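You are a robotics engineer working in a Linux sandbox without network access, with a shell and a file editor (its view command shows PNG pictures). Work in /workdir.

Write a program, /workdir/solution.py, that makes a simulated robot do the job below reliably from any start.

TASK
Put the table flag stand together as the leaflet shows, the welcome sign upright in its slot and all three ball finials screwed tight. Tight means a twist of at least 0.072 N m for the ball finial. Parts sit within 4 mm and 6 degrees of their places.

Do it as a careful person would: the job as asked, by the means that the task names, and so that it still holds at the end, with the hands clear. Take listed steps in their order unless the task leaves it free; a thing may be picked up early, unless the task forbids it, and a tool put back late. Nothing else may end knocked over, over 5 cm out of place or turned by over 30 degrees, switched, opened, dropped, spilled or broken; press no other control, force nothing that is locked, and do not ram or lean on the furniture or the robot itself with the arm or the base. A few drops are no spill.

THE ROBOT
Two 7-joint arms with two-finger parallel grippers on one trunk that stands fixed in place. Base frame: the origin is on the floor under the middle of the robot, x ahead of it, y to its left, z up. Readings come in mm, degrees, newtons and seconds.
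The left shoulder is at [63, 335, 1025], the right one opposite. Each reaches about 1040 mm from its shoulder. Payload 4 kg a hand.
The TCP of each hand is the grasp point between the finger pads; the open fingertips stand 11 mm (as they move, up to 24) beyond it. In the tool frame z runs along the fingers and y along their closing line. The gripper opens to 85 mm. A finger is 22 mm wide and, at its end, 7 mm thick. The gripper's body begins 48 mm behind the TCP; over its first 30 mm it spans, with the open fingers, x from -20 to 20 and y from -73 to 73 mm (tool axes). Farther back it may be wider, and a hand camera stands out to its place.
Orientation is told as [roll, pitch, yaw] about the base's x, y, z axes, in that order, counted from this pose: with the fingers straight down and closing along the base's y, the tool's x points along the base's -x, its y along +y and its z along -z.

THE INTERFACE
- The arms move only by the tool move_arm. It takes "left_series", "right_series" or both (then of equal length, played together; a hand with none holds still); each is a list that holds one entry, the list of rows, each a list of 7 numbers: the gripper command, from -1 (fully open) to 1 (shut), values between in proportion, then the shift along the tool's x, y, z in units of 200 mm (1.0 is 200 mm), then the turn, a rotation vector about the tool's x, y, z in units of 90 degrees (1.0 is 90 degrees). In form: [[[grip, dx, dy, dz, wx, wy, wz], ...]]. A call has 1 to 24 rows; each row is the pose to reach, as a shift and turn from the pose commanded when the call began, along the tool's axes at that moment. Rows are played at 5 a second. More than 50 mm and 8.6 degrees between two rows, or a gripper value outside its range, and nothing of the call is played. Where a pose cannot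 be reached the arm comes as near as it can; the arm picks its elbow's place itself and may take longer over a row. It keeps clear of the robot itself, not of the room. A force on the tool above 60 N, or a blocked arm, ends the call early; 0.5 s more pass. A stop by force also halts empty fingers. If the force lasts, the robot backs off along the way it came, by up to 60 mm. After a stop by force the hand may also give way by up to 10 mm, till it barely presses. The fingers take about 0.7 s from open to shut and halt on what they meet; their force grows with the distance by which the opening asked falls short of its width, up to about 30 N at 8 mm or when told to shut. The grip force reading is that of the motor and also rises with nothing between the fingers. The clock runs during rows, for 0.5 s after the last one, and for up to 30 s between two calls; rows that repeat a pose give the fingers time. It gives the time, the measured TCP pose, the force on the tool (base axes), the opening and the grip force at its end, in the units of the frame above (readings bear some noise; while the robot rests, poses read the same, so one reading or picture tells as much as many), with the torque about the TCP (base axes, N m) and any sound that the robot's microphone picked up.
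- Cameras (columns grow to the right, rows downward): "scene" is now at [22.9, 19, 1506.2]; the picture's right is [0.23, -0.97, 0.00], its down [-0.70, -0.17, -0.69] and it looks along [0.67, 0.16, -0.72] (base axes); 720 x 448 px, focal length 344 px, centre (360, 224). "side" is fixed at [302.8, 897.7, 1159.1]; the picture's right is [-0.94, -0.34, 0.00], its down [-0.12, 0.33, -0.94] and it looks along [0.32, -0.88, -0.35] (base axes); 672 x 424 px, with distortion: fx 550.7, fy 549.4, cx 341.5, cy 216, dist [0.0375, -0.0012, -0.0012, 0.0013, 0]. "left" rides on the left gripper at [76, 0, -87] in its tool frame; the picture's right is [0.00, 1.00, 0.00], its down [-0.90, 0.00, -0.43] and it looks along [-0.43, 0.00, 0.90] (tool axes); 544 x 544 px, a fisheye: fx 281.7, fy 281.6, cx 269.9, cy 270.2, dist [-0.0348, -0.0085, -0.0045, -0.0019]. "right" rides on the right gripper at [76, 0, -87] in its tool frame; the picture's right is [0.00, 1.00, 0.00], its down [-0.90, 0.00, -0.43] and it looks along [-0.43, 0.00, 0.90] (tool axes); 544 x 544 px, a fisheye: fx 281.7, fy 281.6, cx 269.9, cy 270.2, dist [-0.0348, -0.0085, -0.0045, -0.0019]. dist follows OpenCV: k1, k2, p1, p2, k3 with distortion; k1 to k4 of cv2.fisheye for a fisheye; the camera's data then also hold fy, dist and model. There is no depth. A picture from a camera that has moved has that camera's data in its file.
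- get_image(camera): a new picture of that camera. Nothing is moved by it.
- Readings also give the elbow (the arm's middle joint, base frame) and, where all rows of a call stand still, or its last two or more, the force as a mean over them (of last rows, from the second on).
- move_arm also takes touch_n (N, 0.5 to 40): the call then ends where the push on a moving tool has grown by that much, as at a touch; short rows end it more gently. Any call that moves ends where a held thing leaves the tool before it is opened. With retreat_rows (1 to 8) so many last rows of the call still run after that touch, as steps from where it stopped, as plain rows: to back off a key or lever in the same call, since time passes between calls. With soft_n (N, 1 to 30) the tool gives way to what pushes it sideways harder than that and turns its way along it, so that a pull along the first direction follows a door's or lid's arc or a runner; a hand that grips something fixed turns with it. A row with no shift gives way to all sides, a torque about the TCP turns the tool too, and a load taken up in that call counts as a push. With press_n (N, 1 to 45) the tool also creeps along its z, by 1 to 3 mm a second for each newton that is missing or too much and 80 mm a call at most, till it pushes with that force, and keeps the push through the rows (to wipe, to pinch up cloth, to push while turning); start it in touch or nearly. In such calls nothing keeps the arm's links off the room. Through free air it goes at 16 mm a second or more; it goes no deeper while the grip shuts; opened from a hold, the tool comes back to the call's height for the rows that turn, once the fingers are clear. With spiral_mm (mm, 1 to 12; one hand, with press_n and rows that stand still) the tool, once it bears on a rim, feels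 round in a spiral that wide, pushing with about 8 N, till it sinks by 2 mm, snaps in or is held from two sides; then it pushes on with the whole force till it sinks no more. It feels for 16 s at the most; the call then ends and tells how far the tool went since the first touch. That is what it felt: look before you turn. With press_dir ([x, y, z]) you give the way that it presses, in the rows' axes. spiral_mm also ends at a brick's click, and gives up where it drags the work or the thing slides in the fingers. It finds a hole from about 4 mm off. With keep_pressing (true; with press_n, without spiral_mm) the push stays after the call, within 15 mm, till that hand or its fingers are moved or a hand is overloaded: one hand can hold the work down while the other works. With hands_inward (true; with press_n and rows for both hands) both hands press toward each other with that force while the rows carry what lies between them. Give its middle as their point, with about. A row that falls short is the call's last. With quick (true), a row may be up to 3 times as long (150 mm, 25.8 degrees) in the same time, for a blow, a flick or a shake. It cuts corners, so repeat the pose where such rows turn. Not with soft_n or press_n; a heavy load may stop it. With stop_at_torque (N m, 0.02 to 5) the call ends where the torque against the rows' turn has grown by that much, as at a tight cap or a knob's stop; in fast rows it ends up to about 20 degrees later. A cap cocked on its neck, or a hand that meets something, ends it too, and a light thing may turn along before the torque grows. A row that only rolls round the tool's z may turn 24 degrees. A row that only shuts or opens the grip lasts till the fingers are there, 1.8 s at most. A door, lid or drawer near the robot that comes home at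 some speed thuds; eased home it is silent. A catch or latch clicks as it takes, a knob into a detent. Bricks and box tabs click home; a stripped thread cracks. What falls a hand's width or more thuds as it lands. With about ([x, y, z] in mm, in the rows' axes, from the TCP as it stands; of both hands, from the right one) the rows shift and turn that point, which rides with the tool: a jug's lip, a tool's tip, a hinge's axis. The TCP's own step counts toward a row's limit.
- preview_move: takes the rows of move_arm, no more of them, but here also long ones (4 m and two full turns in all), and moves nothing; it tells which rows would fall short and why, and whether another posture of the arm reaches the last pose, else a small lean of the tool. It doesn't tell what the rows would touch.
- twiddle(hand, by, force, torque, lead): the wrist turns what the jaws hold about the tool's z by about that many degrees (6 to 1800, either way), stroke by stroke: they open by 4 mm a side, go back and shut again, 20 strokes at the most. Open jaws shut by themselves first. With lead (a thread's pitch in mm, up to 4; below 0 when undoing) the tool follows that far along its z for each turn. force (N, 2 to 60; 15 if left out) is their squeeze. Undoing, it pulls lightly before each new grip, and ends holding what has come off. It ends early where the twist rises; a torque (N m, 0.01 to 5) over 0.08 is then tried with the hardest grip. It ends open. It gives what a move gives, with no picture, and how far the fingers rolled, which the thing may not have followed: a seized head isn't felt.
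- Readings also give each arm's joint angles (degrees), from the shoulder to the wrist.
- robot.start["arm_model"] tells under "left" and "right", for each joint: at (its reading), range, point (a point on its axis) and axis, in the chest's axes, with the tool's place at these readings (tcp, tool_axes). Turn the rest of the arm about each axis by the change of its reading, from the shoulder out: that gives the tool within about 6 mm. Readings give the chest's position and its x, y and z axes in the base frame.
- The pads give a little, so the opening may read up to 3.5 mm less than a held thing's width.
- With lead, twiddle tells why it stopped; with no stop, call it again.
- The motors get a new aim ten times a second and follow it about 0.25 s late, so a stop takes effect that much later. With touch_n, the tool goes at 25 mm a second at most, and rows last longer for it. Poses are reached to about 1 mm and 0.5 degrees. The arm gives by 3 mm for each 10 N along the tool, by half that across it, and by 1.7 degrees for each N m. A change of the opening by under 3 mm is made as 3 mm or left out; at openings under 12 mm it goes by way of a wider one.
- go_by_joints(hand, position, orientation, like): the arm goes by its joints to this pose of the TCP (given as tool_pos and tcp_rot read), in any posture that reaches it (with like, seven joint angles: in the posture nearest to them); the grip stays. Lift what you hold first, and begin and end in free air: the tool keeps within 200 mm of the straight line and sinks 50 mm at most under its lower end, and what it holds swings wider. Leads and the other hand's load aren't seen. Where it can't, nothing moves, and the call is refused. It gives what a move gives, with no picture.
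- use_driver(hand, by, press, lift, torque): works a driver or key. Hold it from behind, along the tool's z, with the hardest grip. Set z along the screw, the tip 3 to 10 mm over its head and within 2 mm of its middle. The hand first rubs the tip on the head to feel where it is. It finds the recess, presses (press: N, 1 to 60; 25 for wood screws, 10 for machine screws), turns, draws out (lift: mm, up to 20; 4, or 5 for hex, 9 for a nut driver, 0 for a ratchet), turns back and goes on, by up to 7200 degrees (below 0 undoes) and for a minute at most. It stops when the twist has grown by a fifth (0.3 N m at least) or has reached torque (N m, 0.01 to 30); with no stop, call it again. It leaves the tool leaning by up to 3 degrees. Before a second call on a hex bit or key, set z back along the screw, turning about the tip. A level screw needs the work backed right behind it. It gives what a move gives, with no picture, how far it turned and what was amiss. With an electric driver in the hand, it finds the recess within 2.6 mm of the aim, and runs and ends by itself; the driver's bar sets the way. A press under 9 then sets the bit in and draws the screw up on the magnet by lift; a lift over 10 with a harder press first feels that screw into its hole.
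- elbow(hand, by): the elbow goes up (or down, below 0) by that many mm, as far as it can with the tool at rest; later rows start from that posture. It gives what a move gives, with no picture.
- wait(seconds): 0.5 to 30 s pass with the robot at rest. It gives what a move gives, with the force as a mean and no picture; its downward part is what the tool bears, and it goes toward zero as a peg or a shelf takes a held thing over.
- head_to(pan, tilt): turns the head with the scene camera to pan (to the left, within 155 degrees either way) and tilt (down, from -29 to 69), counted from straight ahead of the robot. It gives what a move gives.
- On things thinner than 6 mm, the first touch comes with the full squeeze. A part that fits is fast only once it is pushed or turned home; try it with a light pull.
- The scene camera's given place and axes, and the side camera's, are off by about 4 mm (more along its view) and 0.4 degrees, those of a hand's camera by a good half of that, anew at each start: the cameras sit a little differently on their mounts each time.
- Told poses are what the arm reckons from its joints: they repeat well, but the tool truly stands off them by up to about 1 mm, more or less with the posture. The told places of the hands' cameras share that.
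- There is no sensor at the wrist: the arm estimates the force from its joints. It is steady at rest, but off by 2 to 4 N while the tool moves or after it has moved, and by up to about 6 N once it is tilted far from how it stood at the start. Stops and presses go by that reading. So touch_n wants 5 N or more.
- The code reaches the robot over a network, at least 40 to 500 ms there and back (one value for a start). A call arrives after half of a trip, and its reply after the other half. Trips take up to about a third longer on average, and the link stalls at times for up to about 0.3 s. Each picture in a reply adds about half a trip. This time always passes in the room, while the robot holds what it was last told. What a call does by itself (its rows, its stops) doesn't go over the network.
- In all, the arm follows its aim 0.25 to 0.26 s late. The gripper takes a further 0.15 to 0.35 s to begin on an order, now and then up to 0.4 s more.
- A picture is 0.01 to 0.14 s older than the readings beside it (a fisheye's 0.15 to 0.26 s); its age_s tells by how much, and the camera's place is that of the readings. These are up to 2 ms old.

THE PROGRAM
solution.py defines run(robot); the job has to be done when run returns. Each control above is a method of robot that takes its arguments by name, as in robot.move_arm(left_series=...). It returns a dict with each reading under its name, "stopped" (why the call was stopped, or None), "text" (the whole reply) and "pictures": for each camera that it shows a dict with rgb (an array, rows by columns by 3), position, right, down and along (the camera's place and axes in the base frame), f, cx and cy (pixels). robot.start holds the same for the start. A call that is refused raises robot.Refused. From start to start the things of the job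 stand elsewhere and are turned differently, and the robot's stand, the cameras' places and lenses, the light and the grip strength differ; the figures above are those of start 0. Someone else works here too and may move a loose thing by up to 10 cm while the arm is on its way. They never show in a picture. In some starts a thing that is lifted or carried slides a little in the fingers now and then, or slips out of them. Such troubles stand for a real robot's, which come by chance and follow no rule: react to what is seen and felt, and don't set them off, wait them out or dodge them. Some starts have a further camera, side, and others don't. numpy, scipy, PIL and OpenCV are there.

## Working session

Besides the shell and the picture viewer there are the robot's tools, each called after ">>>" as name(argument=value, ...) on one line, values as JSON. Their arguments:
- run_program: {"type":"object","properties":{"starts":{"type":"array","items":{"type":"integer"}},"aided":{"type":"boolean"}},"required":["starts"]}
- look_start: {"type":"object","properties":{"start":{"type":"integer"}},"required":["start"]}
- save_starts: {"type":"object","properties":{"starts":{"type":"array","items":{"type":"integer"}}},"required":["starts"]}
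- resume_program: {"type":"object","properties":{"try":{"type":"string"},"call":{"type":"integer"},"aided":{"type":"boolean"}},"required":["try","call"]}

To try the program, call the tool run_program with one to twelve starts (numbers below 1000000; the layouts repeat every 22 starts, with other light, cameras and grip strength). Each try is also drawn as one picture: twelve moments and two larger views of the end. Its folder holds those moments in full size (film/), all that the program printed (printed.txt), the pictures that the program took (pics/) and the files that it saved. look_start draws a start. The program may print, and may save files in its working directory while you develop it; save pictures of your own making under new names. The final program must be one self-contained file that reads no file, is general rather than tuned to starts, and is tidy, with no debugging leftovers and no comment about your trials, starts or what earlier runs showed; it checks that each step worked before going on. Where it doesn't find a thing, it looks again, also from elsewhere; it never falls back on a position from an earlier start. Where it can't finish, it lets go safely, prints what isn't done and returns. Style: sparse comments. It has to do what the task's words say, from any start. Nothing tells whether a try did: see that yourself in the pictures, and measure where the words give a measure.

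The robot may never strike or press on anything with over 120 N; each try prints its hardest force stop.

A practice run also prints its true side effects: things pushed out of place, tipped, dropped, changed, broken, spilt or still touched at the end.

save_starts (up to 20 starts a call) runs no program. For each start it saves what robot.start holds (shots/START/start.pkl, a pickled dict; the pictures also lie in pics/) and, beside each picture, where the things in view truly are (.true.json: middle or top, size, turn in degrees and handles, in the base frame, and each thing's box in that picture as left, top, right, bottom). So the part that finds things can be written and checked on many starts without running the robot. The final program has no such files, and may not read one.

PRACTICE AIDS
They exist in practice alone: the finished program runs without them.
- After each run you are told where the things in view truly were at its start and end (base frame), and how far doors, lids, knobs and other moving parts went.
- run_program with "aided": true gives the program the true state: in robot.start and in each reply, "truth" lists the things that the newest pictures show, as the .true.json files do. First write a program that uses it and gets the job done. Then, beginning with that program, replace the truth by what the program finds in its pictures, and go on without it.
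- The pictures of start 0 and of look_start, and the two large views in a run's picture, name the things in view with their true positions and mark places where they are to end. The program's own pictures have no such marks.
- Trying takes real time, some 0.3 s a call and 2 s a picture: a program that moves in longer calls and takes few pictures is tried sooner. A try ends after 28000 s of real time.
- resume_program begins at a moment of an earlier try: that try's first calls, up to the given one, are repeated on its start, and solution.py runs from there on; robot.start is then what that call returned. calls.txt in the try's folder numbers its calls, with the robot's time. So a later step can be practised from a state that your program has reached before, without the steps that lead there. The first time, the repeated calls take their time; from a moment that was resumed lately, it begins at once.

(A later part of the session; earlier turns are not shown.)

```bash
cd /workdir; sed -n 1,520p solution.py
```

```text
"""Puts the table flag stand together: the sign, three masts, three flags and three ball finials.

The parts are found, and followed into their seats, by fitting their shapes to the hand cameras' pictures.
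"""
import copy
import itertools
from collections import namedtuple

import cv2
import numpy as np
from scipy.spatial.transform import Rotation

HANDS = ("left", "right")
X, Y, Z = np.eye(3)
DOWN = np.diag([-1.0, 1.0, -1.0])


# ---------------------------------------------------------------- geometry

def vec(*v):
    return np.array(v, float)


def norm(v):
    return float(np.linalg.norm(v))


def unit(v):
    v = np.asarray(v, float)
    return v / (np.linalg.norm(v, axis=-1, keepdims=True) + 1e-12)


def rot(axis, degrees):
    return Rotation.from_rotvec(unit(axis) * np.radians(degrees)).as_matrix()


def rotvec(R):
    return Rotation.from_matrix(R).as_rotvec(degrees=True)


def from_rotvec(w):
    return Rotation.from_rotvec(np.array(w, float), degrees=True).as_matrix()


def angle(a, b):
    return float(np.degrees(np.arccos(np.clip(unit(a) @ unit(b), -1, 1))))


def heading(v):
    return float(np.degrees(np.arctan2(v[1], v[0])))


def level(degrees):
    return vec(np.cos(np.radians(degrees)), np.sin(np.radians(degrees)), 0)


def wrap(degrees):
    return (degrees + 180) % 360 - 180


def frame(z, x):
    z = unit(z)
    x = unit(x - (x @ z) * z)
    return np.column_stack([x, np.cross(z, x), z])


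def pose(p=(0, 0, 0), R=np.eye(3)):
    T = np.eye(4)
    T[:3, :3], T[:3, 3] = R, p
    return T


def inv(T):
    return pose(-T[:3, :3].T @ T[:3, 3], T[:3, :3].T)


def apply(T, points):
    return np.asarray(points, float) @ T[:3, :3].T + T[:3, 3]


def shifted(T, d):
    out = np.array(T)
    out[..., :3, 3] += d
    return out


def backed(T, distance):
    return shifted(T, -distance * T[..., :3, 2])


def turned(T, R, about):
    return pose(about + R @ (T[:3, 3] - about), R @ T[:3, :3])


def blend(A, B, t):
    w = rotvec(A[:3, :3].T @ B[:3, :3])
    return pose(A[:3, 3] + t * (B[:3, 3] - A[:3, 3]), A[:3, :3] @ from_rotvec(t * w))


def gap(A, B):
    return norm(A[:3, 3] - B[:3, 3]), norm(rotvec(A[:3, :3].T @ B[:3, :3]))


def tool_down(camera_heading, lean=0.0, lean_heading=None):
    """Tool axes with the fingers down; a lean swings them toward lean_heading."""
    R = frame(-Z, level(camera_heading))
    way = level(camera_heading if lean_heading is None else lean_heading)
    return rot(np.cross(way, Z), lean) @ R


# -------------------------------------------------------------- kinematics

def spin(axis, q):
    K = np.cross(np.eye(3), axis)
    q = np.radians(q)[:, None, None]
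    return np.eye(3) + np.sin(q) * K + (1 - np.cos(q)) * (K @ K)


class Chain:
    def __init__(self, model, chest):
        P, A = np.array(model["point"], float), unit(model["axis"])
        tcp, axes = np.array(model["tcp"], float), np.array(model["tool_axes"], float)
        for i, q in enumerate(model["at"]):
            R = rot(A[i], -q)
            P[i + 1:] = (P[i + 1:] - P[i]) @ R.T + P[i]
            A[i + 1:] = A[i + 1:] @ R.T
            tcp, axes = R @ (tcp - P[i]) + P[i], axes @ R.T
        self.points, self.axes = P + chest, np.round(A)
        self.tcp, self.tool = tcp + chest, np.round(axes.T)
        self.low, self.high = np.array(model["range"], float).T
        self.sign = self.axes.sum(1)
        self.shoulder = vec(*self.points[0, :2], self.points[1, 2])
        self.upper, self.fore, self.hand = np.diff([*self.points[1::2, 2], self.tcp[2]])

    def forward(self, q):
        n = len(q)
        R, p = np.tile(np.eye(3), (n, 1, 1)), np.tile(self.points[0], (n, 1))
        joints, axes = np.empty((n, 7, 3)), np.empty((n, 7, 3))
        for i, link in enumerate(np.diff([*self.points, self.tcp], axis=0)):
            joints[:, i], axes[:, i] = p, R @ self.axes[i]
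            R = R @ spin(self.axes[i], q[:, i])
            p = p + R @ link
        return p, R @ self.tool, joints, axes

    def refine(self, q, T, rounds=6):
        for i in range(rounds + 1):
            p, R, joints, axes = self.forward(q)
            turn = 0.5 * np.cross(R, T[..., :3, :3], axis=-2).sum(-1)
            err = np.concatenate([T[..., :3, 3] - p, 300 * turn], 1)
            if i < rounds:
                J = np.concatenate([np.cross(axes, p[:, None] - joints), 300 * axes], 2)
                step = J @ np.linalg.solve(J.transpose(0, 2, 1) @ J + 30 * np.eye(6), err[..., None])
                q = np.clip(q + np.clip(np.degrees(step[..., 0]), -15, 15), self.low, self.high)
        return q, np.linalg.norm(err, axis=1)

    def margin(self, q):
        return np.minimum(q - self.low, self.high - q).min(-1)

    def postures(self, T):
        """Joint angles that reach T, over the elbow's swing and both wrist branches."""
        reach = T[:3, 3] - self.hand * T[:3, 2] - self.shoulder
        d = norm(reach)
        if not 330 < d < self.upper + self.fore - 4:
            return np.empty((0, 7))
        F = frame(reach, Z)
        along = (d * d + self.upper ** 2 - self.fore ** 2) / (2 * d)
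        around = np.radians(np.arange(-100, 101, 10.0))[:, None]
        elbow = along * F[:, 2] + np.sqrt(self.upper ** 2 - along ** 2) * (
            np.cos(around) * F[:, 0] + np.sin(around) * F[:, 1])
        q, R = [], np.eye(3)
        for link in (elbow, reach - elbow, np.tile(T[:3, 2], (len(elbow), 1))):
            v = unit((link[:, None] @ R)[:, 0])
            q += [np.degrees(np.arctan2(v[:, 1], v[:, 0])), np.degrees(np.arccos(v[:, 2]))]
            R = R @ spin(Z, q[-2]) @ spin(Y, q[-1])
        x = (T[:3, :3] @ self.tool.T)[:, 0] @ R
        q = np.column_stack(q + [np.degrees(np.arctan2(x[:, 1], x[:, 0]))])
        q = wrap(np.vstack([q, q * [1, 1, 1, 1, 1, -1, 1] + [0, 0, 0, 0, 180, 0, 180]]) * self.sign)
        q = q[self.margin(q) > 0]
        if len(q):
            q, err = self.refine(q, T, 4)
            q = q[(err < 1) & (self.margin(q) > 3)]
        return q


# ------------------------------------------------------------------- boxes

NOTHING = np.empty((0, 4, 4))


def box(x, y, z):
    """An oriented box: a pose whose last row holds the half sizes."""
    low, high = np.sort(np.array([x, y, z], float)).T
    B = pose((low + high) / 2)
    B[3, :3] = (high - low) / 2
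    return B


def placed(T, boxes):
    out = np.array(boxes, float).reshape(-1, 4, 4)
    out[:, :3] = T[:3, :3] @ out[:, :3]
    out[:, :3, 3] += T[:3, 3]
    return out


def grid(*axes):
    return np.stack(np.meshgrid(*axes, indexing="ij"), -1).reshape(-1, len(axes))


def beads(boxes):
    """Spheres (x, y, z, radius) that fill the boxes."""
    out = [np.empty((0, 4))]
    for B in boxes:
        radius = B[3, :3].min()
        room = B[3, :3] - radius
        counts = np.ceil(2 * room / max(1.3 * radius, 6) - 0.05).astype(int) + 1
        P = apply(B, grid(*[np.linspace(-r, r, n) for r, n in zip(room, counts)]))
        out.append(np.column_stack([P, np.full(len(P), radius)]))
    return np.vstack(out)


def carried(T, spheres):
    """The spheres, or points, at each of the poses T."""
    P = spheres[:, :3] @ T[:, :3, :3].transpose(0, 2, 1) + T[:, None, :3, 3]
    return np.concatenate([P, np.broadcast_to(spheres[:, 3:], (*P.shape[:2], spheres.shape[1] - 3))], 2)


def dots(points):
    return np.concatenate([points, 0 * points[..., :1]], -1)


def clearance(spheres, boxes, enough=40.0):
    """Least distance to the boxes for each row of spheres; below 0 inside one."""
    S = spheres.reshape(-1, 4)
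    least = np.full(len(S), float(enough))
    for B in boxes:
        reach = np.abs(B[:3, :3]) @ B[3, :3] + enough
        near = np.flatnonzero(np.abs(S[:, 2] - B[2, 3]) < reach[2] + S[:, 3])
        near = near[(np.abs(S[near, :2] - B[:2, 3]) < reach[:2] + S[near, 3:]).all(1)]
        out = np.abs((S[near, :3] - B[:3, 3]) @ B[:3, :3]) - B[3, :3]
        d = np.linalg.norm(np.maximum(out, 0), axis=1) + np.minimum(out.max(1), 0)
        least[near] = np.minimum(least[near], d - S[near, 3])
    return least.reshape(spheres.shape[:2]).min(1, initial=enough)


def hidden(eye, points, boxes, slack=0.3):
    """Which of the points lie behind a box as seen from eye."""
    R, half = boxes[:, :3, :3], boxes[:, None, 3, :3]
    origin = (eye - boxes[:, None, :3, 3]) @ R
    way = (points - eye) @ R + 1e-9
    a, b = (-half - origin) / way, (half - origin) / way
    enter, leave = np.minimum(a, b).max(2), np.maximum(a, b).min(2)
    end = 1 - slack / np.linalg.norm(points - eye, axis=1)
    return ((enter < leave) & (enter > 0) & (enter < end)).any(0)


def fingertip(opening):
    """How far the fingers end beyond the TCP."""
    return np.sqrt(57.15 ** 2 - (opening / 2 - 4.9) ** 2) - 32.05


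def hand_boxes(opening):
    inner, tip = opening / 2, fingertip(opening)
    outer = 63 + 0.13 * opening
    fingers = [((-11, 11), (inner, inner + 7), (tip - 37, tip)),
               ((-11, 11), (inner, inner + 13), (tip - 44, tip - 6)),
               ((-19, 19), (inner + 2, inner + 31), (tip - 68, tip - 42)),
               ((-19, 19), (inner + 8, (inner + 31 + outer) / 2), (tip - 82, tip - 55)),
               ((-19, 19), (25, outer), (-78 - 0.15 * opening, -52))]
    return np.array([box(x, side * np.array(y), z) for x, y, z in fingers for side in (1, -1)] + [
        box((-20, 20), (-42, 42), (-104, -48)), box((-38, 38), (-38, 38), (-225, -98)),
        box((-47, 47), (-47, 47), (-356, -190)), box((-58, -28), (-20, 20), (-121, -81)),
        box((35, 79), (-46, 46), (-170, -134)), box((35, 68), (-6, 6), (-124, -103)),
        box((65, 99), (-16, 16), (-116, -82))])


def finger_beads(opening):
    boxes = hand_boxes(opening)[:4]
    corners = [apply(B, grid((-1, 1), (-1, 1), (1,)) * B[3, :3]) for B in boxes]
    return np.vstack([beads(boxes), dots(np.vstack(corners))])


def palm_beads(opening):
    return beads(hand_boxes(opening)[4:])


def hand_beads(opening):
    return np.vstack([finger_beads(opening), palm_beads(opening)])


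# ------------------------------------------------------------------ shapes

TABLE = 740.0
UPRIGHT = np.eye(3)
ROLLS = range(0, 360, 15)


def block(x, y, z):
    return grid(x, y, z).astype(float)


def drum(radius, z, x=0.0, y=0.0):
    ring = radius * np.array([level(a) for a in range(0, 360, 12)])
    return np.vstack([ring + (x, y, height) for height in z])


def ball(radius, z):
    return np.vstack([drum(radius * np.cos(a), [z + radius * np.sin(a)]) for a in np.linspace(-1.5, 1.5, 17)])


def diamond(half_x, half_z, y):
    return vec((-half_x, 0, 0), (0, 0, half_z), (half_x, 0, 0), (0, 0, -half_z)) + (36, y, 0)


class Shape:
    """Convex solids and flat marks for the edge fit, coloured probes for the search.

    rests lists the ways it can stand or lie, as (axes, height of the origin over the table);
    play is how far it may be off such a rest, in mm and degrees. Edges under floor lie in shadow.
    """

    def __init__(self, solids, probes=(), rests=(), marks=(), play=(0.5, 0.1), floor=-np.inf):
        self.solids, self.probes, self.rests, self.marks = solids, probes, rests, marks
        self.play, self.floor = play, floor
        self.boxes = np.array([box(*zip(V.min(0), V.max(0))) for _, V in solids])
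        self.corners = np.vstack([V for _, V in solids])
        self.middle = (self.corners.min(0) + self.corners.max(0)) / 2
        self.grasps = []


class Grasps:
    """Ways to pinch a shape at one width, each given as (point, closing line, approach, depth, cost).

    The fingertips end depth past the point; bite is the least that they must reach below it
    where a surface is in their way, and sink takes them on into touch with it. The hand camera is best on
    the side that camera points to. With a slew, the fingers come in that many degrees askew and turn the
    thing as they shut.
    """

    def __init__(self, shape, width, opening, ways, camera, bite=6.0, sink=0.0, shut=0.0, slews=()):
        self.width, self.opening, self.bite, self.sink, self.shut, self.slew = width, opening, bite, sink, shut, 0.0
        rows = [(pose(point - (fingertip(width) - depth) * unit(z), frame(z, side * np.cross(y, z))), depth, cost)
                for point, y, z, depth, cost in ways for side in (1, -1)]
        T, depth, cost = map(np.array, zip(*rows))
        hand, body = hand_boxes(width + 2), np.vstack([beads(shape.boxes), dots(shape.corners)])
        hand[:, 3, 0] += 1.5
        free = clearance(carried(np.linalg.inv(T), body), hand, 2) > -1
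        self.T, self.depth, self.cost = T[free], depth[free], (cost - T[:, :3, 0] @ camera)[free]
        shape.grasps.append(self)
        for slew, side in grid(slews, (1, -1)):
            askew = copy.copy(self)
            askew.slew, askew.opening = side * slew, opening + 0.5 * slew
            shape.grasps.append(askew)


def around_axis(heights, slopes, best):
    return [(height * Z, level(roll + 90), rot(level(roll + 90), -slope) @ -Z, 11, abs(slope - best) / 30)
            for height in heights for slope in slopes for roll in ROLLS]


def base_shape():
    return Shape(
        [("white", block((-120, 120), (-37.5, 37.5), (0, 8))), ("white", block((-120, 120), (-9.5, 37.5), (8, 30))),
         ("brass", block((-53.2, 53.2), (-29.8, -19.6), (8, 16)))],
        [("white", grid((-112, -60, -30, 30, 60, 112), (-3, 31), (30,))),
         ("white", grid((-110, -75, 75, 110), (-31,), (8,))),
         ("-white", np.vstack([grid((-135, 135), (-25, 0, 25), (15,)), grid((-100, 0, 100), (-50, 55), (15,))])),
         ("brass", grid((-40, 0, 40), (-29, -21), (15,)))],
        [(UPRIGHT, 0)],
        [("crease", block((-120, 120), y, (z,))) for y, z in (((-37.8, -9.5), 8), ((-9.5, 37.4), 30))]
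        + [("dark", drum(4.7, [30.0], *hole[:2])) for hole in HOLES], floor=1)


def sign_shape():
    shape = Shape(
        [("blue", block((-49.7, 49.7), (-1.9, 1.9), (0, 36)))],
        [("blue", np.vstack([grid(np.linspace(-46, 46, 7), (0,), (29, 34)), grid((-47, 47), (0,), (12, 21))])),
         ("-blue", np.vstack([grid((-57, 57), (0,), (12, 30)), grid((-35, 0, 35), (-9, 9), (44,))]))],
        [(UPRIGHT, 8), (UPRIGHT, 0), (rot(X, 90), 2)], play=(1, 1))
    Grasps(shape, 4, 12, [(vec(x, 0, z), Y, rot(Y, lean) @ -Z, 7, abs(x) / 25 + abs(lean) / 40 + z / 4)
                          for x in (-40, -20, 0, 20, 40) for z in (30, 34) for lean in range(-75, 76, 15)], 0 * Z)
    Grasps(shape, 36, 46, [(vec(x, 0, 18), Z, rot(Z, lean) @ Y * side, 3, abs(lean) / 20)
                           for x in (-33, 33) for side in (1, -1) for lean in range(-30, 31, 10)],
           0 * Z, bite=0.4, sink=2)
    return shape


def mast_shape(extra):
    steps = [(8.9, 21, 25), (6, 25, 75 + extra), (3.4, 75 + extra, 127 + extra), (2.35, 127 + extra, 137 + extra)]
    pin = np.vstack([drum(3.9, [0]), drum(4.7, (1, 21))])
    slope = 2.9 / (52 + extra)
    shape = Shape([("brass", pin)] + [("brass", drum(r, z)) for r, *z in steps],
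                  [("brass", grid((0,), (0,), np.linspace(24, 130 + extra, 14))),
                   ("-brass", grid((0,), (0,), (150 + extra, 160 + extra, 170 + extra)))],
                  [(UPRIGHT, 7), (rot(Y, 90 + np.degrees(slope)), 8.9 + 23 * slope)], play=(1, 1.5))
    Grasps(shape, 12, 26, around_axis([58], (35, 45, 60, 75, 90, 105), 45)
           + [(*way[:4], 8) for way in around_axis((38, 64 + extra), (45, 70, 90, 110, 135), 45)], -1.5 * Z, bite=5)
    return shape


def finial_shape():
    shape = Shape(
        [("brass", drum(7, (0, 8))), ("brass", drum(8.4, (8, 13.4))), ("brass", ball(8.9, BALL))],
        [("brass", np.vstack([grid((0,), (-4, 4), (2, 8)), grid((0,), (-6.5, 0, 6.5), (13, 21)), [(0, 0, 27)]])),
         ("-brass", np.vstack([grid((0,), (-10, 10), (1, 5)), grid((0,), (-13, 13), (21,)), -6 * Z, 35 * Z]))],
        [(rot(Y, 88), 8), (UPRIGHT, 0)], play=(0.7, 3))
    Grasps(shape, 18, 28, around_axis([BALL], (45, 60, 75, 90, 105, 120, 135), 60), -Z, slews=(15, 30))
    Grasps(shape, 30, 38, [(15 * Z + aside * level(roll + 90), Z, level(roll), 6, 6 + abs(aside) / 2)
                           for roll in ROLLS for aside in (-5, 0, 5)], 0 * Z, bite=2.5, slews=(15, 30))
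    return shape


def flag_shape(colour, mark):
    halves = [np.array([(x, y, s * z) for x, z in ((6, 0), (66, 0), (77.6, 27.5), (6, 27.5)) for y in (-0.8, 0.8)])
              for s in (1, -1)]
    cloth = (colour, np.vstack([grid((0, 14, 58), (0,), (-22, 0, 22)), grid((36, 70), (0,), (-23, 23)),
                                grid((0,), (-5, 5), (-22, 22))]))
    emblem = [(mark, diamond(10.5, 12, 0))] * (colour == "white")
    around = ("-" + colour, np.vstack([grid((-13,), (0,), (-15, 15)), grid((15, 65), (0,), (-35, 35)), [(76, 0, 0)]]))
    shape = Shape([(colour, drum(7, (-27.5, 27.5)))] + [(colour, half) for half in halves], [*emblem, cloth, around],
                  [(UPRIGHT, 27.5), (UPRIGHT, 41.5), (rot(Y, 4.7) @ rot(X, 90), 7), (rot(X, 90), 17)],
                  [(c, diamond(*size, y)) for c, size in ((mark, (14.3, 16.4)), ("-" + mark, (6.2, 7.1)))
                   for y in (-0.85, 0.85)], play=(5, 10))
    both = (1, -1)
    Grasps(shape, 1.6, 16, [(vec(x, 0, 17 * s), Y, rot(Y, lean) @ Z * -s, 9, x / 30 + abs(lean) / 40)
                            for x in (23, 30, 44) for s in both for lean in range(-75, 76, 15)]
           + [(vec(59 + abs(z) / 3, 0, z), Y, rot(Y, lean) @ -X, 9, 7 + abs(lean) / 40)
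              for z in (-18, -9, 0, 9, 18) for lean in range(-60, 61, 15)],
           -0.7 * X, slews=(15, 30))
    Grasps(shape, 55, 63, [(vec(x, 0, 0), Z, rot(Z, lean) @ Y * s, 8, x / 10 + abs(lean) / 12)
                           for x in (21, 26, 32, 40, 49, 58) for s in both for lean in range(-50, 51, 10)],
           -0.7 * X, bite=2.8, shut=47, slews=(8, 15, 30))
    Grasps(shape, 14, 20, [(vec(0, 0, z), rot(Z, s * tilt) @ X, rot(Z, s * tilt) @ rot(X, lean) @ Y * -s,
                            (tilt / 8 - 11 * abs(np.sin(np.radians(lean)))) / np.cos(np.radians(lean)),
                            7 + abs(lean) / 15 + abs(tilt - 20) / 10 + abs(z) / 15)
                           for z in (-12, 0, 12) for s in both for tilt in (15, 20, 30, 45)
                           for lean in range(-30, 31, 15)], 0 * Z, bite=1.5, slews=(15,))
    return shape


def flag_holder_shape():
    inside = np.vstack([grid((-47, 47), np.linspace(-95, 95, 5), (14,)), grid((-24, 0, 24), (-95, 95), (14,))])
    outside = inside + 13 * np.sign(inside) * (np.abs(inside) == (47, 95, -1))
    pegs = [("peg", drum(3, (14, 42), -34, y)) for y in (-70, 0, 70)]
    return Shape([("board", block((-52.5, 52.5), (-100, 100), (0, 14))), *pegs],
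                 [("board", inside), ("-board", outside)], [(UPRIGHT, 0)])


def leaflet_shape():
    R = rot(X, -25)
    shape = Shape([("white", block((-210, 210), (0, 2), (0, 294)) @ R.T)],
                  [("white", np.vstack([grid(np.linspace(-200, 200, 9), (0,), (6, 20)),
                                        grid((-203, 203), (0,), (50, 90, 130))]) @ R.T),
                   ("-white", np.vstack([grid((-222, 222), (0,), (10, 50, 90)) @ R.T,
                                         grid(np.linspace(-200, 200, 7), (-12,), (0,))]))],
                  [(UPRIGHT, 0)], play=(0.5, 0.5))
    shape.boxes = placed(pose(R=R), box((-210, 210), (0, 250), (0, 294)))
    return shape


HOLES = [vec(x, 14.1, 30) for x in (-90, 0, 90)]
SLOT = vec(0, -24.7, 16)
BALL = 21.0
# Under the mast's top: the middle of the flag's sleeve, and the foot of a finial that is set on
SLEEVE, ENGAGED = 34.5, 2.0
THREAD, PITCH = 5.0, 0.8
BASE, SIGN, FINIAL, LEAFLET = base_shape(), sign_shape(), finial_shape(), leaflet_shape()
SHORT_MAST, TALL_MAST, FLAG_HOLDER = mast_shape(0), mast_shape(35), flag_holder_shape()
PINK_FLAG, RED_FLAG, WHITE_FLAG = flag_shape("pink", "white"), flag_shape("red", "white"), flag_shape("white", "blue")
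SIGN_HOLDER = Shape([("board", block((-60, 60), (-18, 18), (0, 8))), ("board", block((-55, 55), (-7, 7), (8, 16)))])
MAST_HOLDER = Shape([("board", block((-100, 100), (-35, 35), (0, 28)))])
OPEN_HAND = Shape([("dark", apply(B, block((-1, 1), (-1, 1), (-1, 1)) * B[3, :3])) for B in hand_boxes(50)])


class Part:
    """A thing on the table, or riding on a host: another part or a hand."""

    def __init__(self, name, shape, T=None):
        self.name, self.shape, self.host, self.local = name, shape, None, T

    @property
    def T(self):
        return self.host.T @ self.local if self.host else self.local

    @T.setter
    def T(self, T):
        self.local = inv(self.host.T) @ T if self.host else T

    def rides_on(self, other):
        return self is other or isinstance(self.host, Part) and self.host.rides_on(other)

    def hand_to(self, host):
        T, self.host = self.T, host
        self.T = T

    @property
    def boxes(self):
        return NOTHING if self.local is None else placed(self.T, self.shape.boxes)

    @property
    def middle(self):
        return apply(self.T, self.shape.middle)


def top_of(mast):
    return mast.shape.corners[:, 2].max()


# ------------------------------------------------------------------ vision

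AREA = vec((470, -430), (1000, 640))
FALLEN = vec(40, 40)  # the play of a part that has fallen onto other things
# log(red / green) and log(green / blue), counted from those of the table's wood
HUES = {"wood": (0.01, 0.05), "white": (-0.14, -0.18), "brass": (0.15, 0.58), "red": (0.75, -0.06),
        "pink": (0.28, -0.33), "blue": (-0.46, -0.5)}


def ramp(v, low, high):
    return np.clip((v - low) / (high - low), 0, 1)
```

View /workdir/start0/pics/000_scene.png

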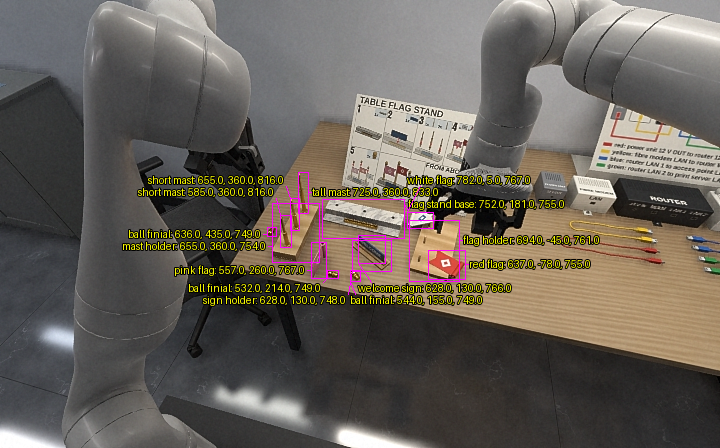

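```bash
cd /workdir; sed -n 1060,1560p solution.py
```

```text
def grip_for(opening):
    return float(np.clip(1 - 2 * opening / 85, -1, 1))


class Rig:
    def __init__(self, robot):
        self.robot, self.now = robot, dict(robot.start)
        self.rng, self.daring = np.random.default_rng(0), 0.0
        self.span = vec(0, 0)  # the stretch of y where things have been seen, so that there is table
        self.arms = [Arm(self, side) for side in HANDS]

    def call(self, name, **arguments):
        reply = getattr(self.robot, name)(**arguments)
        self.now.update(reply)
        stopped = reply.get("stopped")
        if stopped and (not {"touch_n", "spiral_mm"} & set(arguments) or "left the tool" in stopped):
            raise Trouble(stopped)
        return reply


# ----------------------------------------------------------------- looking

LENS, SIGHT = vec(76, 0, -87), unit(vec(-0.43, 0, 0.903))
PAST_FINGERS = [rot(Y, 14) @ SIGHT, rot(Y, 34) @ SIGHT]
NARROW = 20.0
VIEWS = np.array([pose(R=tool_down(way + camera, lean, way)) for way in range(0, 360, 30)
                  for lean in (0, 15, 30, 45, 60, 74, 87) for camera in range(0, 360 if lean else 1, 90)])
TABLETOP = box((AREA[0, 0], 1500), (-1500, 700), (TABLE - 40, TABLE - 1))
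SURROUNDS = np.array([box((-200, 110), (-250, 250), (0, 1560)), box((AREA[1, 0], 1500), (-1500, 700), (TABLE, 1100)),
                      box((AREA[0, 0], 1500), (-1500, AREA[0, 1] - 20), (TABLE, TABLE + 50))])
CHAIR_BACK = box((765, 1500), (55, 800), (TABLE - 200, 990))  # past the table's left end, counted from the last thing
UNSEEN = np.array([box(*AREA.T, (TABLE, 925)), box((860, 1000), AREA[:, 1], (TABLE, 1020))])
UNSURE = np.array([box(*AREA.T, (TABLE, TABLE + 70))])  # where a small part may stand until it is found


def aimed(T, target, sight):
    """The poses T, shifted so that target lies at sight from the hand camera."""
    return shifted(T, target - T[..., :3, :3] @ (LENS + sight) - T[..., :3, 3])


class Scene(Rig):
    """What is known of the things on the table, and the looks that keep it true."""

    def __init__(self, robot):
        super().__init__(robot)
        self.cameras, self.unknown = {}, NOTHING
        self.leaflet, self.base, self.sign = Part("leaflet", LEAFLET), Part("base", BASE), Part("welcome sign", SIGN)
        self.masts = [Part("tall mast", TALL_MAST), Part("short mast", SHORT_MAST), Part("short mast", SHORT_MAST)]
        self.flags = [Part("pink flag", PINK_FLAG), Part("red flag", RED_FLAG), Part("white flag", WHITE_FLAG)]
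        self.finials = [Part("ball finial", FINIAL) for _ in range(3)]
        self.holders = [Part("sign holder", SIGN_HOLDER), Part("mast holder", MAST_HOLDER),
                        Part("flag holder", FLAG_HOLDER)]
        self.pieces = [self.sign, *self.masts, *self.flags, *self.finials]
        self.parts = [self.leaflet, self.base, *self.pieces, *self.holders]

    def scenery(self, *ignored):
        return np.concatenate([NOTHING] + [part.boxes for part in self.parts if part not in ignored])

    def barriers(self, *ignored):
        return np.concatenate([SURROUNDS, [shifted(CHAIR_BACK, self.span[1] * Y)], self.scenery(*ignored)])

    def obstacles(self, arm):
        unknown = UNSEEN if self.base.local is None else self.unknown
        return np.concatenate([[TABLETOP], unknown, self.barriers(arm.load), arm.other.boxes()])

    def widen_span(self, boxes):
        ys = np.append(beads(boxes)[:, 1], self.span)
        self.span = vec(ys.min(), ys.max())

    def ranked(self, costs, count):
        """Indices of the cheapest choices, shuffled a little once a step has failed."""
        order = np.argsort(costs + self.daring * self.rng.normal(size=len(costs)))[:count]
        return order[np.isfinite(costs[order])]

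    def reach(self, arm, path):
        """Brings the arm to the path's first pose, in a posture that can follow the rest."""
        boxes = self.obstacles(arm)
        return arm.travel(arm.postures(path, boxes), boxes)

    def rest(self, arm):
        spot = (560, min(arm.out * 330, self.span[1] - 70), 1020) if arm.load else (430, arm.out * 450, 1050)
        rests = [pose(spot, tool_down(way, 10)) for way in (0, -60 * arm.out, 60 * arm.out)]
        return any(max(gap(arm.T, T)) < 10 for T in rests) or any(self.reach(arm, [T]) for T in rests)

    def park(self, arm):
        if not (self.rest(arm) or self.rest(arm.other) and self.rest(arm)):
            raise Trouble(f"the {arm.side} arm finds no way back")

    def snap(self, arm):
        self.call("wait", seconds=0.5)
        data = self.robot.get_image(camera=arm.side)["pictures"][arm.side]
        picture = Picture(data, arm.T, np.concatenate([arm.boxes(), arm.other.boxes()]))
        if arm in self.cameras:
            picture.develop(*self.cameras[arm])
        return picture

    def snaps(self, arm):
        return [self.snap(arm), self.snap(arm.other)]

    def look(self, arm, points, slope, distance, others=(), ignored=(), keep_clear=NOTHING):
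        """A picture of the points, from about that slope and from another side than the places in others."""
        target = points.mean(0)
        T = np.concatenate([aimed(VIEWS, target, k * distance * sight)
                            for k in (1, 1.25, 1.6) for sight in PAST_FINGERS])
        eyes = T[:, :3, 3] + T[:, :3, :3] @ LENS
        way = unit(target - eyes)
        cost = (arm.strain(T) + 3 * np.linalg.norm(eyes - target, axis=1) / distance
                + ((np.degrees(np.arcsin(-way[:, 2])) - slope) / 14) ** 2
                + np.linalg.norm(T[:, :3, :3] - arm.T[:3, :3], axis=(1, 2)) / 3
                + np.maximum(0, arm.out * (arm.other.T[1, 3] - T[:, 1, 3])) / 15)
        for eye in others:
            cost += 6 * (way @ unit(target - eye)) ** 2
        near = self.ranked(cost, 500)
        boxes = np.concatenate([self.obstacles(arm), keep_clear])
        near = near[clearance(carried(T[near], hand_beads(NARROW)), boxes, 20) > 15][:120]
        screens = np.concatenate([self.scenery(*ignored), arm.other.boxes()])
        brass = self.scenery(*ignored, *(part for part in self.parts if part not in self.masts + self.finials))
        cost = cost[near] + [10 * hidden(eyes[i], points, screens).mean()
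                             + 3 * hidden(eyes[i], 3 * points - 2 * eyes[i], brass).mean() for i in near]
        arm.open_to(NARROW)
        for i in near[self.ranked(cost, 25)]:
            if arm.travel(arm.postures([T[i]], boxes), boxes):
                return [self.snap(arm)]
        return []

    def close_ups(self, part, slopes=(70, 45)):
        riders = self.guests(part)
        points = np.vstack([apply(part.T, part.shape.probes[0][1])] + [rider.middle for rider in riders])
        distance = 140 + 0.5 * np.ptp(part.shape.corners, axis=0).max()
        pictures = []
        for arm in self.arms[::1 if part.middle[1] > 0 else -1]:
            if not arm.load and len(pictures) < len(slopes):
                self.park(arm.other)
                for slope in slopes[len(pictures):]:
                    pictures += self.look(arm, points, slope, distance, [p.eye for p in pictures], [part, *riders])
        if not pictures:
            raise Trouble(f"there is no view of the {part.name}")
        return pictures

    def guests(self, host):
        return [part for guest in self.pieces if guest.host is host for part in (guest, *self.guests(guest))]

    def absent(self, part, pictures):
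        return presence(part, pictures, self.scenery(part)) < 0.25

    def expect(self, parts, pictures):
        for part in parts:
            if self.absent(part, pictures):
                raise Trouble(f"the {part.name} isn't where it was")

    def lose(self, part):
        for lost in [part, *self.guests(part)]:
            lost.host = lost.local = None

    def locate(self, kind, pictures, ignored=(), sure=0.4, slack=1.0):
        """Candidate places for loose parts of one kind, as (quality, pose), the best first."""
        shape, screens = kind[0].shape, [self.leaflet, *self.guests(kind[0])]
        colours, ignored = {shape.probes[0][0], shape.solids[0][0]}, [*kind, *ignored]
        decoys = [B for part in self.parts if part not in ignored
                  for B, (colour, _) in zip(part.boxes, part.shape.solids) if colour in colours or part in screens]
        return search(shape, pictures, self.scenery(*ignored), np.reshape(decoys, (-1, 4, 4)), self.rng, len(kind),
                      sure, slack, [part.T for part in kind if part.local is not None])

    def examine(self, part):
        """Finds a loose part anew from close by; gives the pictures, or none if it isn't to be seen there."""
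        for _ in range(3):
            pictures, before = self.close_ups(part), part.middle
            found = [(quality - norm(apply(T, part.shape.middle) - before) / 1000, T)
                     for quality, T in self.locate([part], pictures, sure=0.55, slack=1.5) if quality > 0.3]
            if not found:
                break
            part.T = max(found, key=lambda f: f[0])[1]
            if part is self.sign and part.T[2, 2] < 0.9:
                part.T = right_way_up(part, pictures)
            self.place_holders()
            if norm(part.middle - before) < 15:
                self.widen_span(part.boxes)
                return pictures
        return []

    def place_holders(self):
        def standing(part):
            return part.local is not None and not part.host and part.T[2, 2] > 0.9

        if standing(self.sign) and self.sign.T[2, 3] > TABLE + 4:
            self.holders[0].T = pose((*self.sign.T[:2, 3], TABLE), frame(Z, self.sign.T[:3, 0]))
        if all(map(standing, self.masts)):
            feet = np.array([mast.T[:3, 3] for mast in self.masts])
            line = np.linalg.svd(feet - feet.mean(0))[2][0]
            self.holders[1].T = pose((*feet.mean(0)[:2], TABLE), frame(Z, line))

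    def overview(self):
        pictures, again = [], bool(self.cameras)
        for arm in self.arms:
            if arm.load:
                continue
            self.park(arm.other)
            own, rows = [], (420, 200) if arm.out > 0 else (-240, -20)
            for x, y, R in [(x, y, R) for x, R, order in ((740, tool_down(0, 25), 1), (590, tool_down(0, 25), -1),
                                                          (600, tool_down(180, 12, 0), 1)) for y in rows[::order]]:
                shake = again * self.rng.uniform(-1, 1, 3)
                target = (x, y, TABLE + 10) + shake * (40, 70, 0)
                if self.reach(arm, [aimed(pose(R=rot(Z, 35 * shake[2]) @ R), target, 350 * SIGHT)]):
                    arm.open_to(85)
                    own.append(self.snap(arm))
            if own and arm not in self.cameras:
                wood = np.median(np.vstack([picture.table_tones() for picture in own]), 0)
                for picture in own:
                    picture.develop(wood, np.zeros(3))
                self.cameras[arm] = wood, lens_offset(own, 85)
                for picture in own:
                    picture.develop(*self.cameras[arm])
            pictures += own
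        return pictures

    def survey(self):
        """Looks the table over and finds everything that lies loose on it."""
        pictures, doubtful = self.overview(), []
        loose = [part for part in (self.leaflet, self.base, *self.pieces, self.holders[2]) if not part.host]
        while loose:
            kind = [part for part in loose if part.shape is loose[0].shape]
            found = self.locate(kind, pictures, loose)
            for part, (quality, T) in zip(kind, found + [(0, None)] * len(kind)):
                loose.remove(part)
                if quality < 0.4 and part in self.pieces:
                    doubtful.append(part)
                if T is not None or part in self.pieces:
                    part.local = T
            self.place_holders()
        self.widen_span(self.scenery(self.leaflet, *doubtful))
        self.unknown = UNSURE
        try:
            while doubtful:
                pictures += self.seek(doubtful.pop(0), pictures, doubtful)
        finally:
            self.unknown = NOTHING

    def seek(self, part, pictures, ignored):
        """Tries the likeliest places for a part from close by; gives the pictures that show it."""
        for _, part.local in self.locate([part], pictures, ignored)[:3]:
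            nearer = self.examine(part)
            if nearer:
                return nearer
        part.local = None
        return []

    def find(self, part):
        """Looks closely at a loose part, and after anything near it that seems to have moved."""
        for attempt in range(3):
            pictures = [] if part.local is None else self.examine(part)
            if pictures:
                moved = [other for other in (self.base, *self.pieces) if other is not part and not other.host
                         and other.local is not None and self.absent(other, pictures)]
                if attempt or all(map(self.examine, moved)):
                    return pictures
            self.survey()
        raise Trouble(f"the {part.name} isn't to be found")

    def chain(self, part):
        """The base, and all that stands on it at the part's place."""
        if part is self.base:
            return [part]
        return [self.base, part, *self.guests(part)] if part.host is self.base else self.chain(part.host)

    def prior(self, part):
        """Sets a part of the stand back in its seat, but for its play there, and gives that play."""
        R, p = part.local[:3, :3], part.local[:3, 3]
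        if part is self.base:
            part.local, sigma = pose((*p[:2], TABLE), frame(Z, R[:, 0])), vec(2.5, 2.5, 1.2, 0.25, 0.25, 1.2)
        elif part is self.sign:
            part.local, sigma = pose(SLOT - 8 * Z, frame(Z, X * R[0, 0])), vec(1.5, 0.3, 0.3, 2, 0.3, 0.3)
        elif part in self.masts:
            hole = min(HOLES, key=lambda hole: norm(hole - p))
            R = frame(R[:, 2] * (1, 1, max(1, angle(R[:, 2], Z) / 3)), R[:, 0])
            part.local, sigma = pose(hole - 21 * R[:, 2], R), vec(0.5, 0.5, 0.5, 1.2, 1.2, 0)
        elif part in self.flags:
            part.local = pose((top_of(part.host) - SLEEVE) * Z, frame(Z * R[2, 2], R[:, 0]))
            sigma = vec(0.4, 0.4, 0.3, 0.7, 0.7, 8)
        else:
            top = top_of(part.host) - ENGAGED
            part.local, sigma = pose(np.clip(p[2], top - THREAD, top) * Z), vec(0.2, 0.2, 1.5, 0.5, 0.5, 0)
        return part.T, sigma

    def inspect(self, part, pictures):
        """Fits the stand at the part's place to the pictures."""
        parts = self.chain(part)
        fit(parts, [*map(self.prior, parts)], pictures, self.scenery(*parts))
        for flag in set(parts) & set(self.flags):
            before, flag.T = flag.T, swivelled(flag, pictures, self.scenery(flag))
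            if gap(before, flag.T)[1] > 1:
                fit(parts, [*map(self.prior, parts)], pictures, self.scenery(*parts))

    def review(self):
        """Looks the stand over; what no longer sits on it counts as lost."""
        pictures = self.find(self.base)
        for part in self.guests(self.base):
            if part.host is self.base:
                self.inspect(part, pictures)
            if part.host and self.absent(part, pictures):
                nearer = self.close_ups(part, (45, 25))
                self.inspect(part, nearer)
                if self.absent(part, nearer):
                    self.lose(part)


# ------------------------------------------------------ picking and placing

AWAY, LIFT, HOVER = 45.0, 45.0, 8.0
Plan = namedtuple("Plan", "cost arm grasps T hold seat")


class Goal:
    """The poses (seats) that a part may take on a host, and how deep it goes in at entry."""

    def __init__(self, host, seats, costs=0.0, depth=0.0, entry=()):
        self.host, self.seats, self.depth, self.entry = host, np.array(seats), depth, entry
        self.costs = np.zeros(len(seats)) + costs

    @property
    def T(self):
        return self.host.T if self.host else np.eye(4)

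    @property
    def up(self):
        return self.T[:3, 2]

    def tool(self, part, seat, height=0.0):
        """The tool's pose that holds the part this high over the seat."""
        return shifted(self.T @ seat, height * self.up) @ inv(part.local)

    def offset(self, part):
        """From the nearest seat: how far the part's leading end is aside and above, and its tilt."""
        local = inv(self.T) @ part.T
        seat = self.seats[np.linalg.norm(self.seats[:, :3, :3] - local[:3, :3], axis=(1, 2)).argmin()]
        end = apply(inv(seat), np.mean(self.entry, 0) - self.depth * Z)
        off = apply(local, end) - apply(seat, end)
        return norm(off[:2]), off[2], angle(local[:3, 2], seat[:3, 2])


def crowding(stations, opening, boxes):
    """A cost for how tightly the hand fits through each row of poses; infinite where it doesn't."""
    def room(spheres, obstacles, enough):
        spheres = carried(stations.reshape(-1, 4, 4), spheres)
        return clearance(spheres, obstacles, enough).reshape(stations.shape[:2]).min(1)

    fingers, palm = room(finger_beads(opening), boxes, 5), room(palm_beads(opening), [TABLETOP, *boxes], 16)
    fits = (fingers > 0.6) & (palm > 4) & (room(finger_beads(opening), [TABLETOP], 1) > 0.3)
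    return np.where(fits, (5 - fingers) / 2 + (16 - palm) / 6, np.inf)


def with_retreat(T):
    return np.stack([backed(T, d) for d in np.linspace(0, AWAY, 4)], -3)


def pinched(opening, width):
    return max(width - 4, 0.45) < opening < 1.06 * width + 3


def lifted(T):
    return shifted(T, LIFT * Z)


class Handler(Scene):
    def pinches(self, arm, part, grasps, ignored):
        """Tool poses that can take the part where it is, raised off what it rests on, with their holds and costs."""
        boxes = self.barriers(part, *ignored)
        contact = backed(part.T @ grasps.T, grasps.depth[:, None] - fingertip(grasps.width))[:, :3, 3]
        slew = rot(Z, grasps.slew)
        lies = shifted(np.tile(pose(R=slew) @ part.T, (len(contact), 1, 1)), contact - contact @ slew.T)
        T = lies @ grasps.T
        keep = np.isfinite(arm.strain(shifted(T, 3 * Z))) & (T[:, 2, 2] < 0.05)
        T, lies, cost, depth = T[keep], lies[keep], grasps.cost[keep] + abs(grasps.slew) / 6, grasps.depth[keep]
        up = unit(Z - T[:, 2, 1:2] * T[:, :3, 1])
        bite = -depth * (up * T[:, :3, 2]).sum(1) + 11 * np.abs((up * T[:, :3, 0]).sum(1))
        fingers = np.vstack([finger_beads(grasps.opening), finger_beads(grasps.width)[-16:]])
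        near = [TABLETOP, *(B for B in boxes if clearance(dots(part.middle[None, None]), [B], 100)[0] < 100)]
        tight = np.arange(len(T))
        while len(tight):
            tight = tight[(clearance(carried(T[tight], fingers), near, 1) < 0.8) & (bite[tight] >= grasps.bite)]
            T[tight] = shifted(T[tight], 0.5 * up[tight])
            bite[tight] -= 0.5
        keep = bite >= grasps.bite
        if grasps.slew:
            body = beads(part.shape.boxes)
            keep &= clearance(carried(lies, body), near, 2) > clearance(carried(part.T[None], body), near, 2) - 1.5
            keep &= clearance(carried(np.linalg.inv(T) @ part.T, body), hand_boxes(grasps.opening), 2) > 1.5
        T, lies, cost = T[keep], lies[keep], cost[keep] + 4 * grasps.bite / bite[keep]
        stations = np.concatenate([with_retreat(T), shifted(T, LIFT / 2 * Z)[:, None], lifted(T)[:, None]], 1)
        cost += arm.strain(stations).max(1) + crowding(stations, grasps.opening, boxes)
        order = self.ranked(cost, 200)
        return T[order], np.linalg.inv(lies[order]) @ T[order], cost[order]

    def placings(self, arm, part, holds, costs, opening, goal, ignored=(), stay=0.0):
        """The best (cost, hold, seat) for the part, held with the tool at one of holds in its frame."""
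        seats = goal.T @ goal.seats
        own = clearance(carried(seats, beads(part.shape.boxes)), self.scenery(part, goal.host, *ignored), 4)
        hold, seat = grid(np.arange(len(holds)), np.flatnonzero(own > 0)).T
        T = seats[seat] @ holds[hold]
        rises = [shifted(T, k * (goal.depth + 2 * HOVER) * goal.up)[:, None] for k in (0.3, 0.6, 1)]
        stations = np.concatenate([with_retreat(T), *rises], 1)
        outward = (unit(T[:, :3, 3] - arm.chain.shoulder) * T[:, :3, 2])[:, :2].sum(1)
        cost = (costs[hold] + goal.costs[seat] + (4 - own[seat]) / 2 + arm.strain(stations).max(1) - outward
                + stay * np.linalg.norm(T[:, :3, :3] - arm.T[:3, :3], axis=(1, 2)))
        order = self.ranked(cost, 400)
        boxes = self.barriers(part, *ignored)
        cost = cost[order] + crowding(stations[order], opening, boxes)
        return [(cost[i], hold[order[i]], seat[order[i]]) for i in self.ranked(cost, 25)]

    def can_follow(self, arm, path):
        return len(arm.postures(path, [TABLETOP, *self.barriers(arm.load)])) > 0

    def plan(self, part, goal, ignored=(), arms=None):
        """The best way to take the part to the goal, or None; straight grasps come before slewed ones."""
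        for slew in sorted({abs(grasps.slew) for grasps in part.shape.grasps}):
            plans = []
            for arm, grasps in itertools.product(arms or self.arms, part.shape.grasps):
                if abs(grasps.slew) == slew:
                    T, holds, costs = self.pinches(arm, part, grasps, ignored)
                    plans += [Plan(cost, arm, grasps, T[i], holds[i], seat) for cost, i, seat
                              in self.placings(arm, part, holds, costs, grasps.opening, goal, ignored)]
            for i in self.ranked(np.array([plan.cost for plan in plans]), 60):
                _, arm, _, T, hold, seat = plans[i]
                if (self.can_follow(arm, [backed(T, AWAY), T, lifted(T)])
                        and self.can_follow(arm, self.way_in(goal.T @ goal.seats[seat] @ hold, goal))):
                    return plans[i]
        return None

    @staticmethod
    def way_in(T, goal):
        return [shifted(T, (goal.depth + HOVER) * goal.up), T, backed(T, AWAY)]

    def approach(self, arm, path, opening):
        """Goes to the start of a straight way toward a grasp."""
        arm.open_to(opening)
        path = [backed(path[0], AWAY), *path]
        if not (self.reach(arm, path) or self.rest(arm) and self.reach(arm, path)):
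            raise Trouble(f"the {arm.side} arm finds no way there")

    def close_in(self, arm, T, width, shut=0.0):
        arm.follow(backed(T, AWAY))
        arm.way_out = arm.opening
        if arm.feel(T) > 3:
            raise Trouble("something is in the fingers' way")
        arm.open_to(shut)
        if not pinched(arm.opening, width):
            raise Trouble(f"the fingers closed to {arm.opening:.0f} mm")

    def let_go(self, arm):
        """Opens the hand as wide as it came in and draws it back."""
        if arm.way_out is not None:
            arm.open_to(arm.way_out)
            arm.way_out = arm.load = None
            arm.feel(backed(arm.T, AWAY), 12)

    def pick(self, part, plan):
        (_, arm, grasps, T, hold, _), giver = plan, part.host
        if not giver:
            self.park(arm.other)
        self.approach(arm, [T, lifted(T)], grasps.opening)
        before, contact = part.T, backed(T, -15)[:3, 3]
        play = 0.7 if part in self.masts else 2
        prior = pose(contact), vec(play, play, 0.3, 0.5, 0.5, 3)
        pictures, scenery = [self.snap(arm)], self.scenery(part)
        self.expect([part], pictures)
        track([part], [prior], pictures, scenery, part, realigned(part, prior, pictures, scenery, self.rng))
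        change = part.T @ inv(before)
        shift = (apply(change, contact) - contact) * (1, 1, 0)
        if norm(shift) > 7:
            raise Trouble(f"the {part.name} has moved")
        T = shifted(turned(T, rot(Z, rotvec(change[:3, :3])[2]), contact), shift)
        self.close_in(arm, backed(T, -grasps.sink), grasps.width, grasps.shut)
        part.T = T @ inv(hold)
        part.hand_to(arm)
        arm.load, arm.grasps = part, grasps
        if giver:
            self.let_go(giver)
            self.park(giver)
        arm.follow(lifted(arm.T), 8)
        pictures, planned = [self.snap(arm)], part.local
        self.fit_load(arm, pictures)
        if self.absent(part, pictures):
            raise Trouble(f"the {part.name} isn't seen in the hand")
        if part not in self.flags:  # for the slim parts, one view tells less than the grasp itself
            part.local = planned

    def fit_load(self, arm, pictures, host=None, raised=None):
        """Finds the part in the hand, and its host; the part may have slid, or else the host have been raised."""
        part, parts = arm.load, self.chain(host) if host else []
        if not pinched(arm.opening, arm.grasps.width):
            raise Trouble(f"the {part.name} has left the tool")
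        rolls = 8 if part in self.finials else 3
        priors = [*map(self.prior, parts), (backed(arm.T, -15), vec(2, 0.6, 2, rolls, 8, rolls))]
        doubts = (host, shifted(host.T, raised * Z)) if raised is not None else (
            part, realigned(part, priors[-1], pictures, self.scenery(part), self.rng))
        return track([*parts, part], priors, pictures, self.scenery(*parts, part), *doubts)

    def seats_for(self, arm, goal, stay=0.0):
        """The goal's seats that suit the part as it is held, the best first."""
        choices = self.placings(arm, arm.load, inv(arm.load.local)[None], np.zeros(1), arm.way_out, goal, stay=stay)
```

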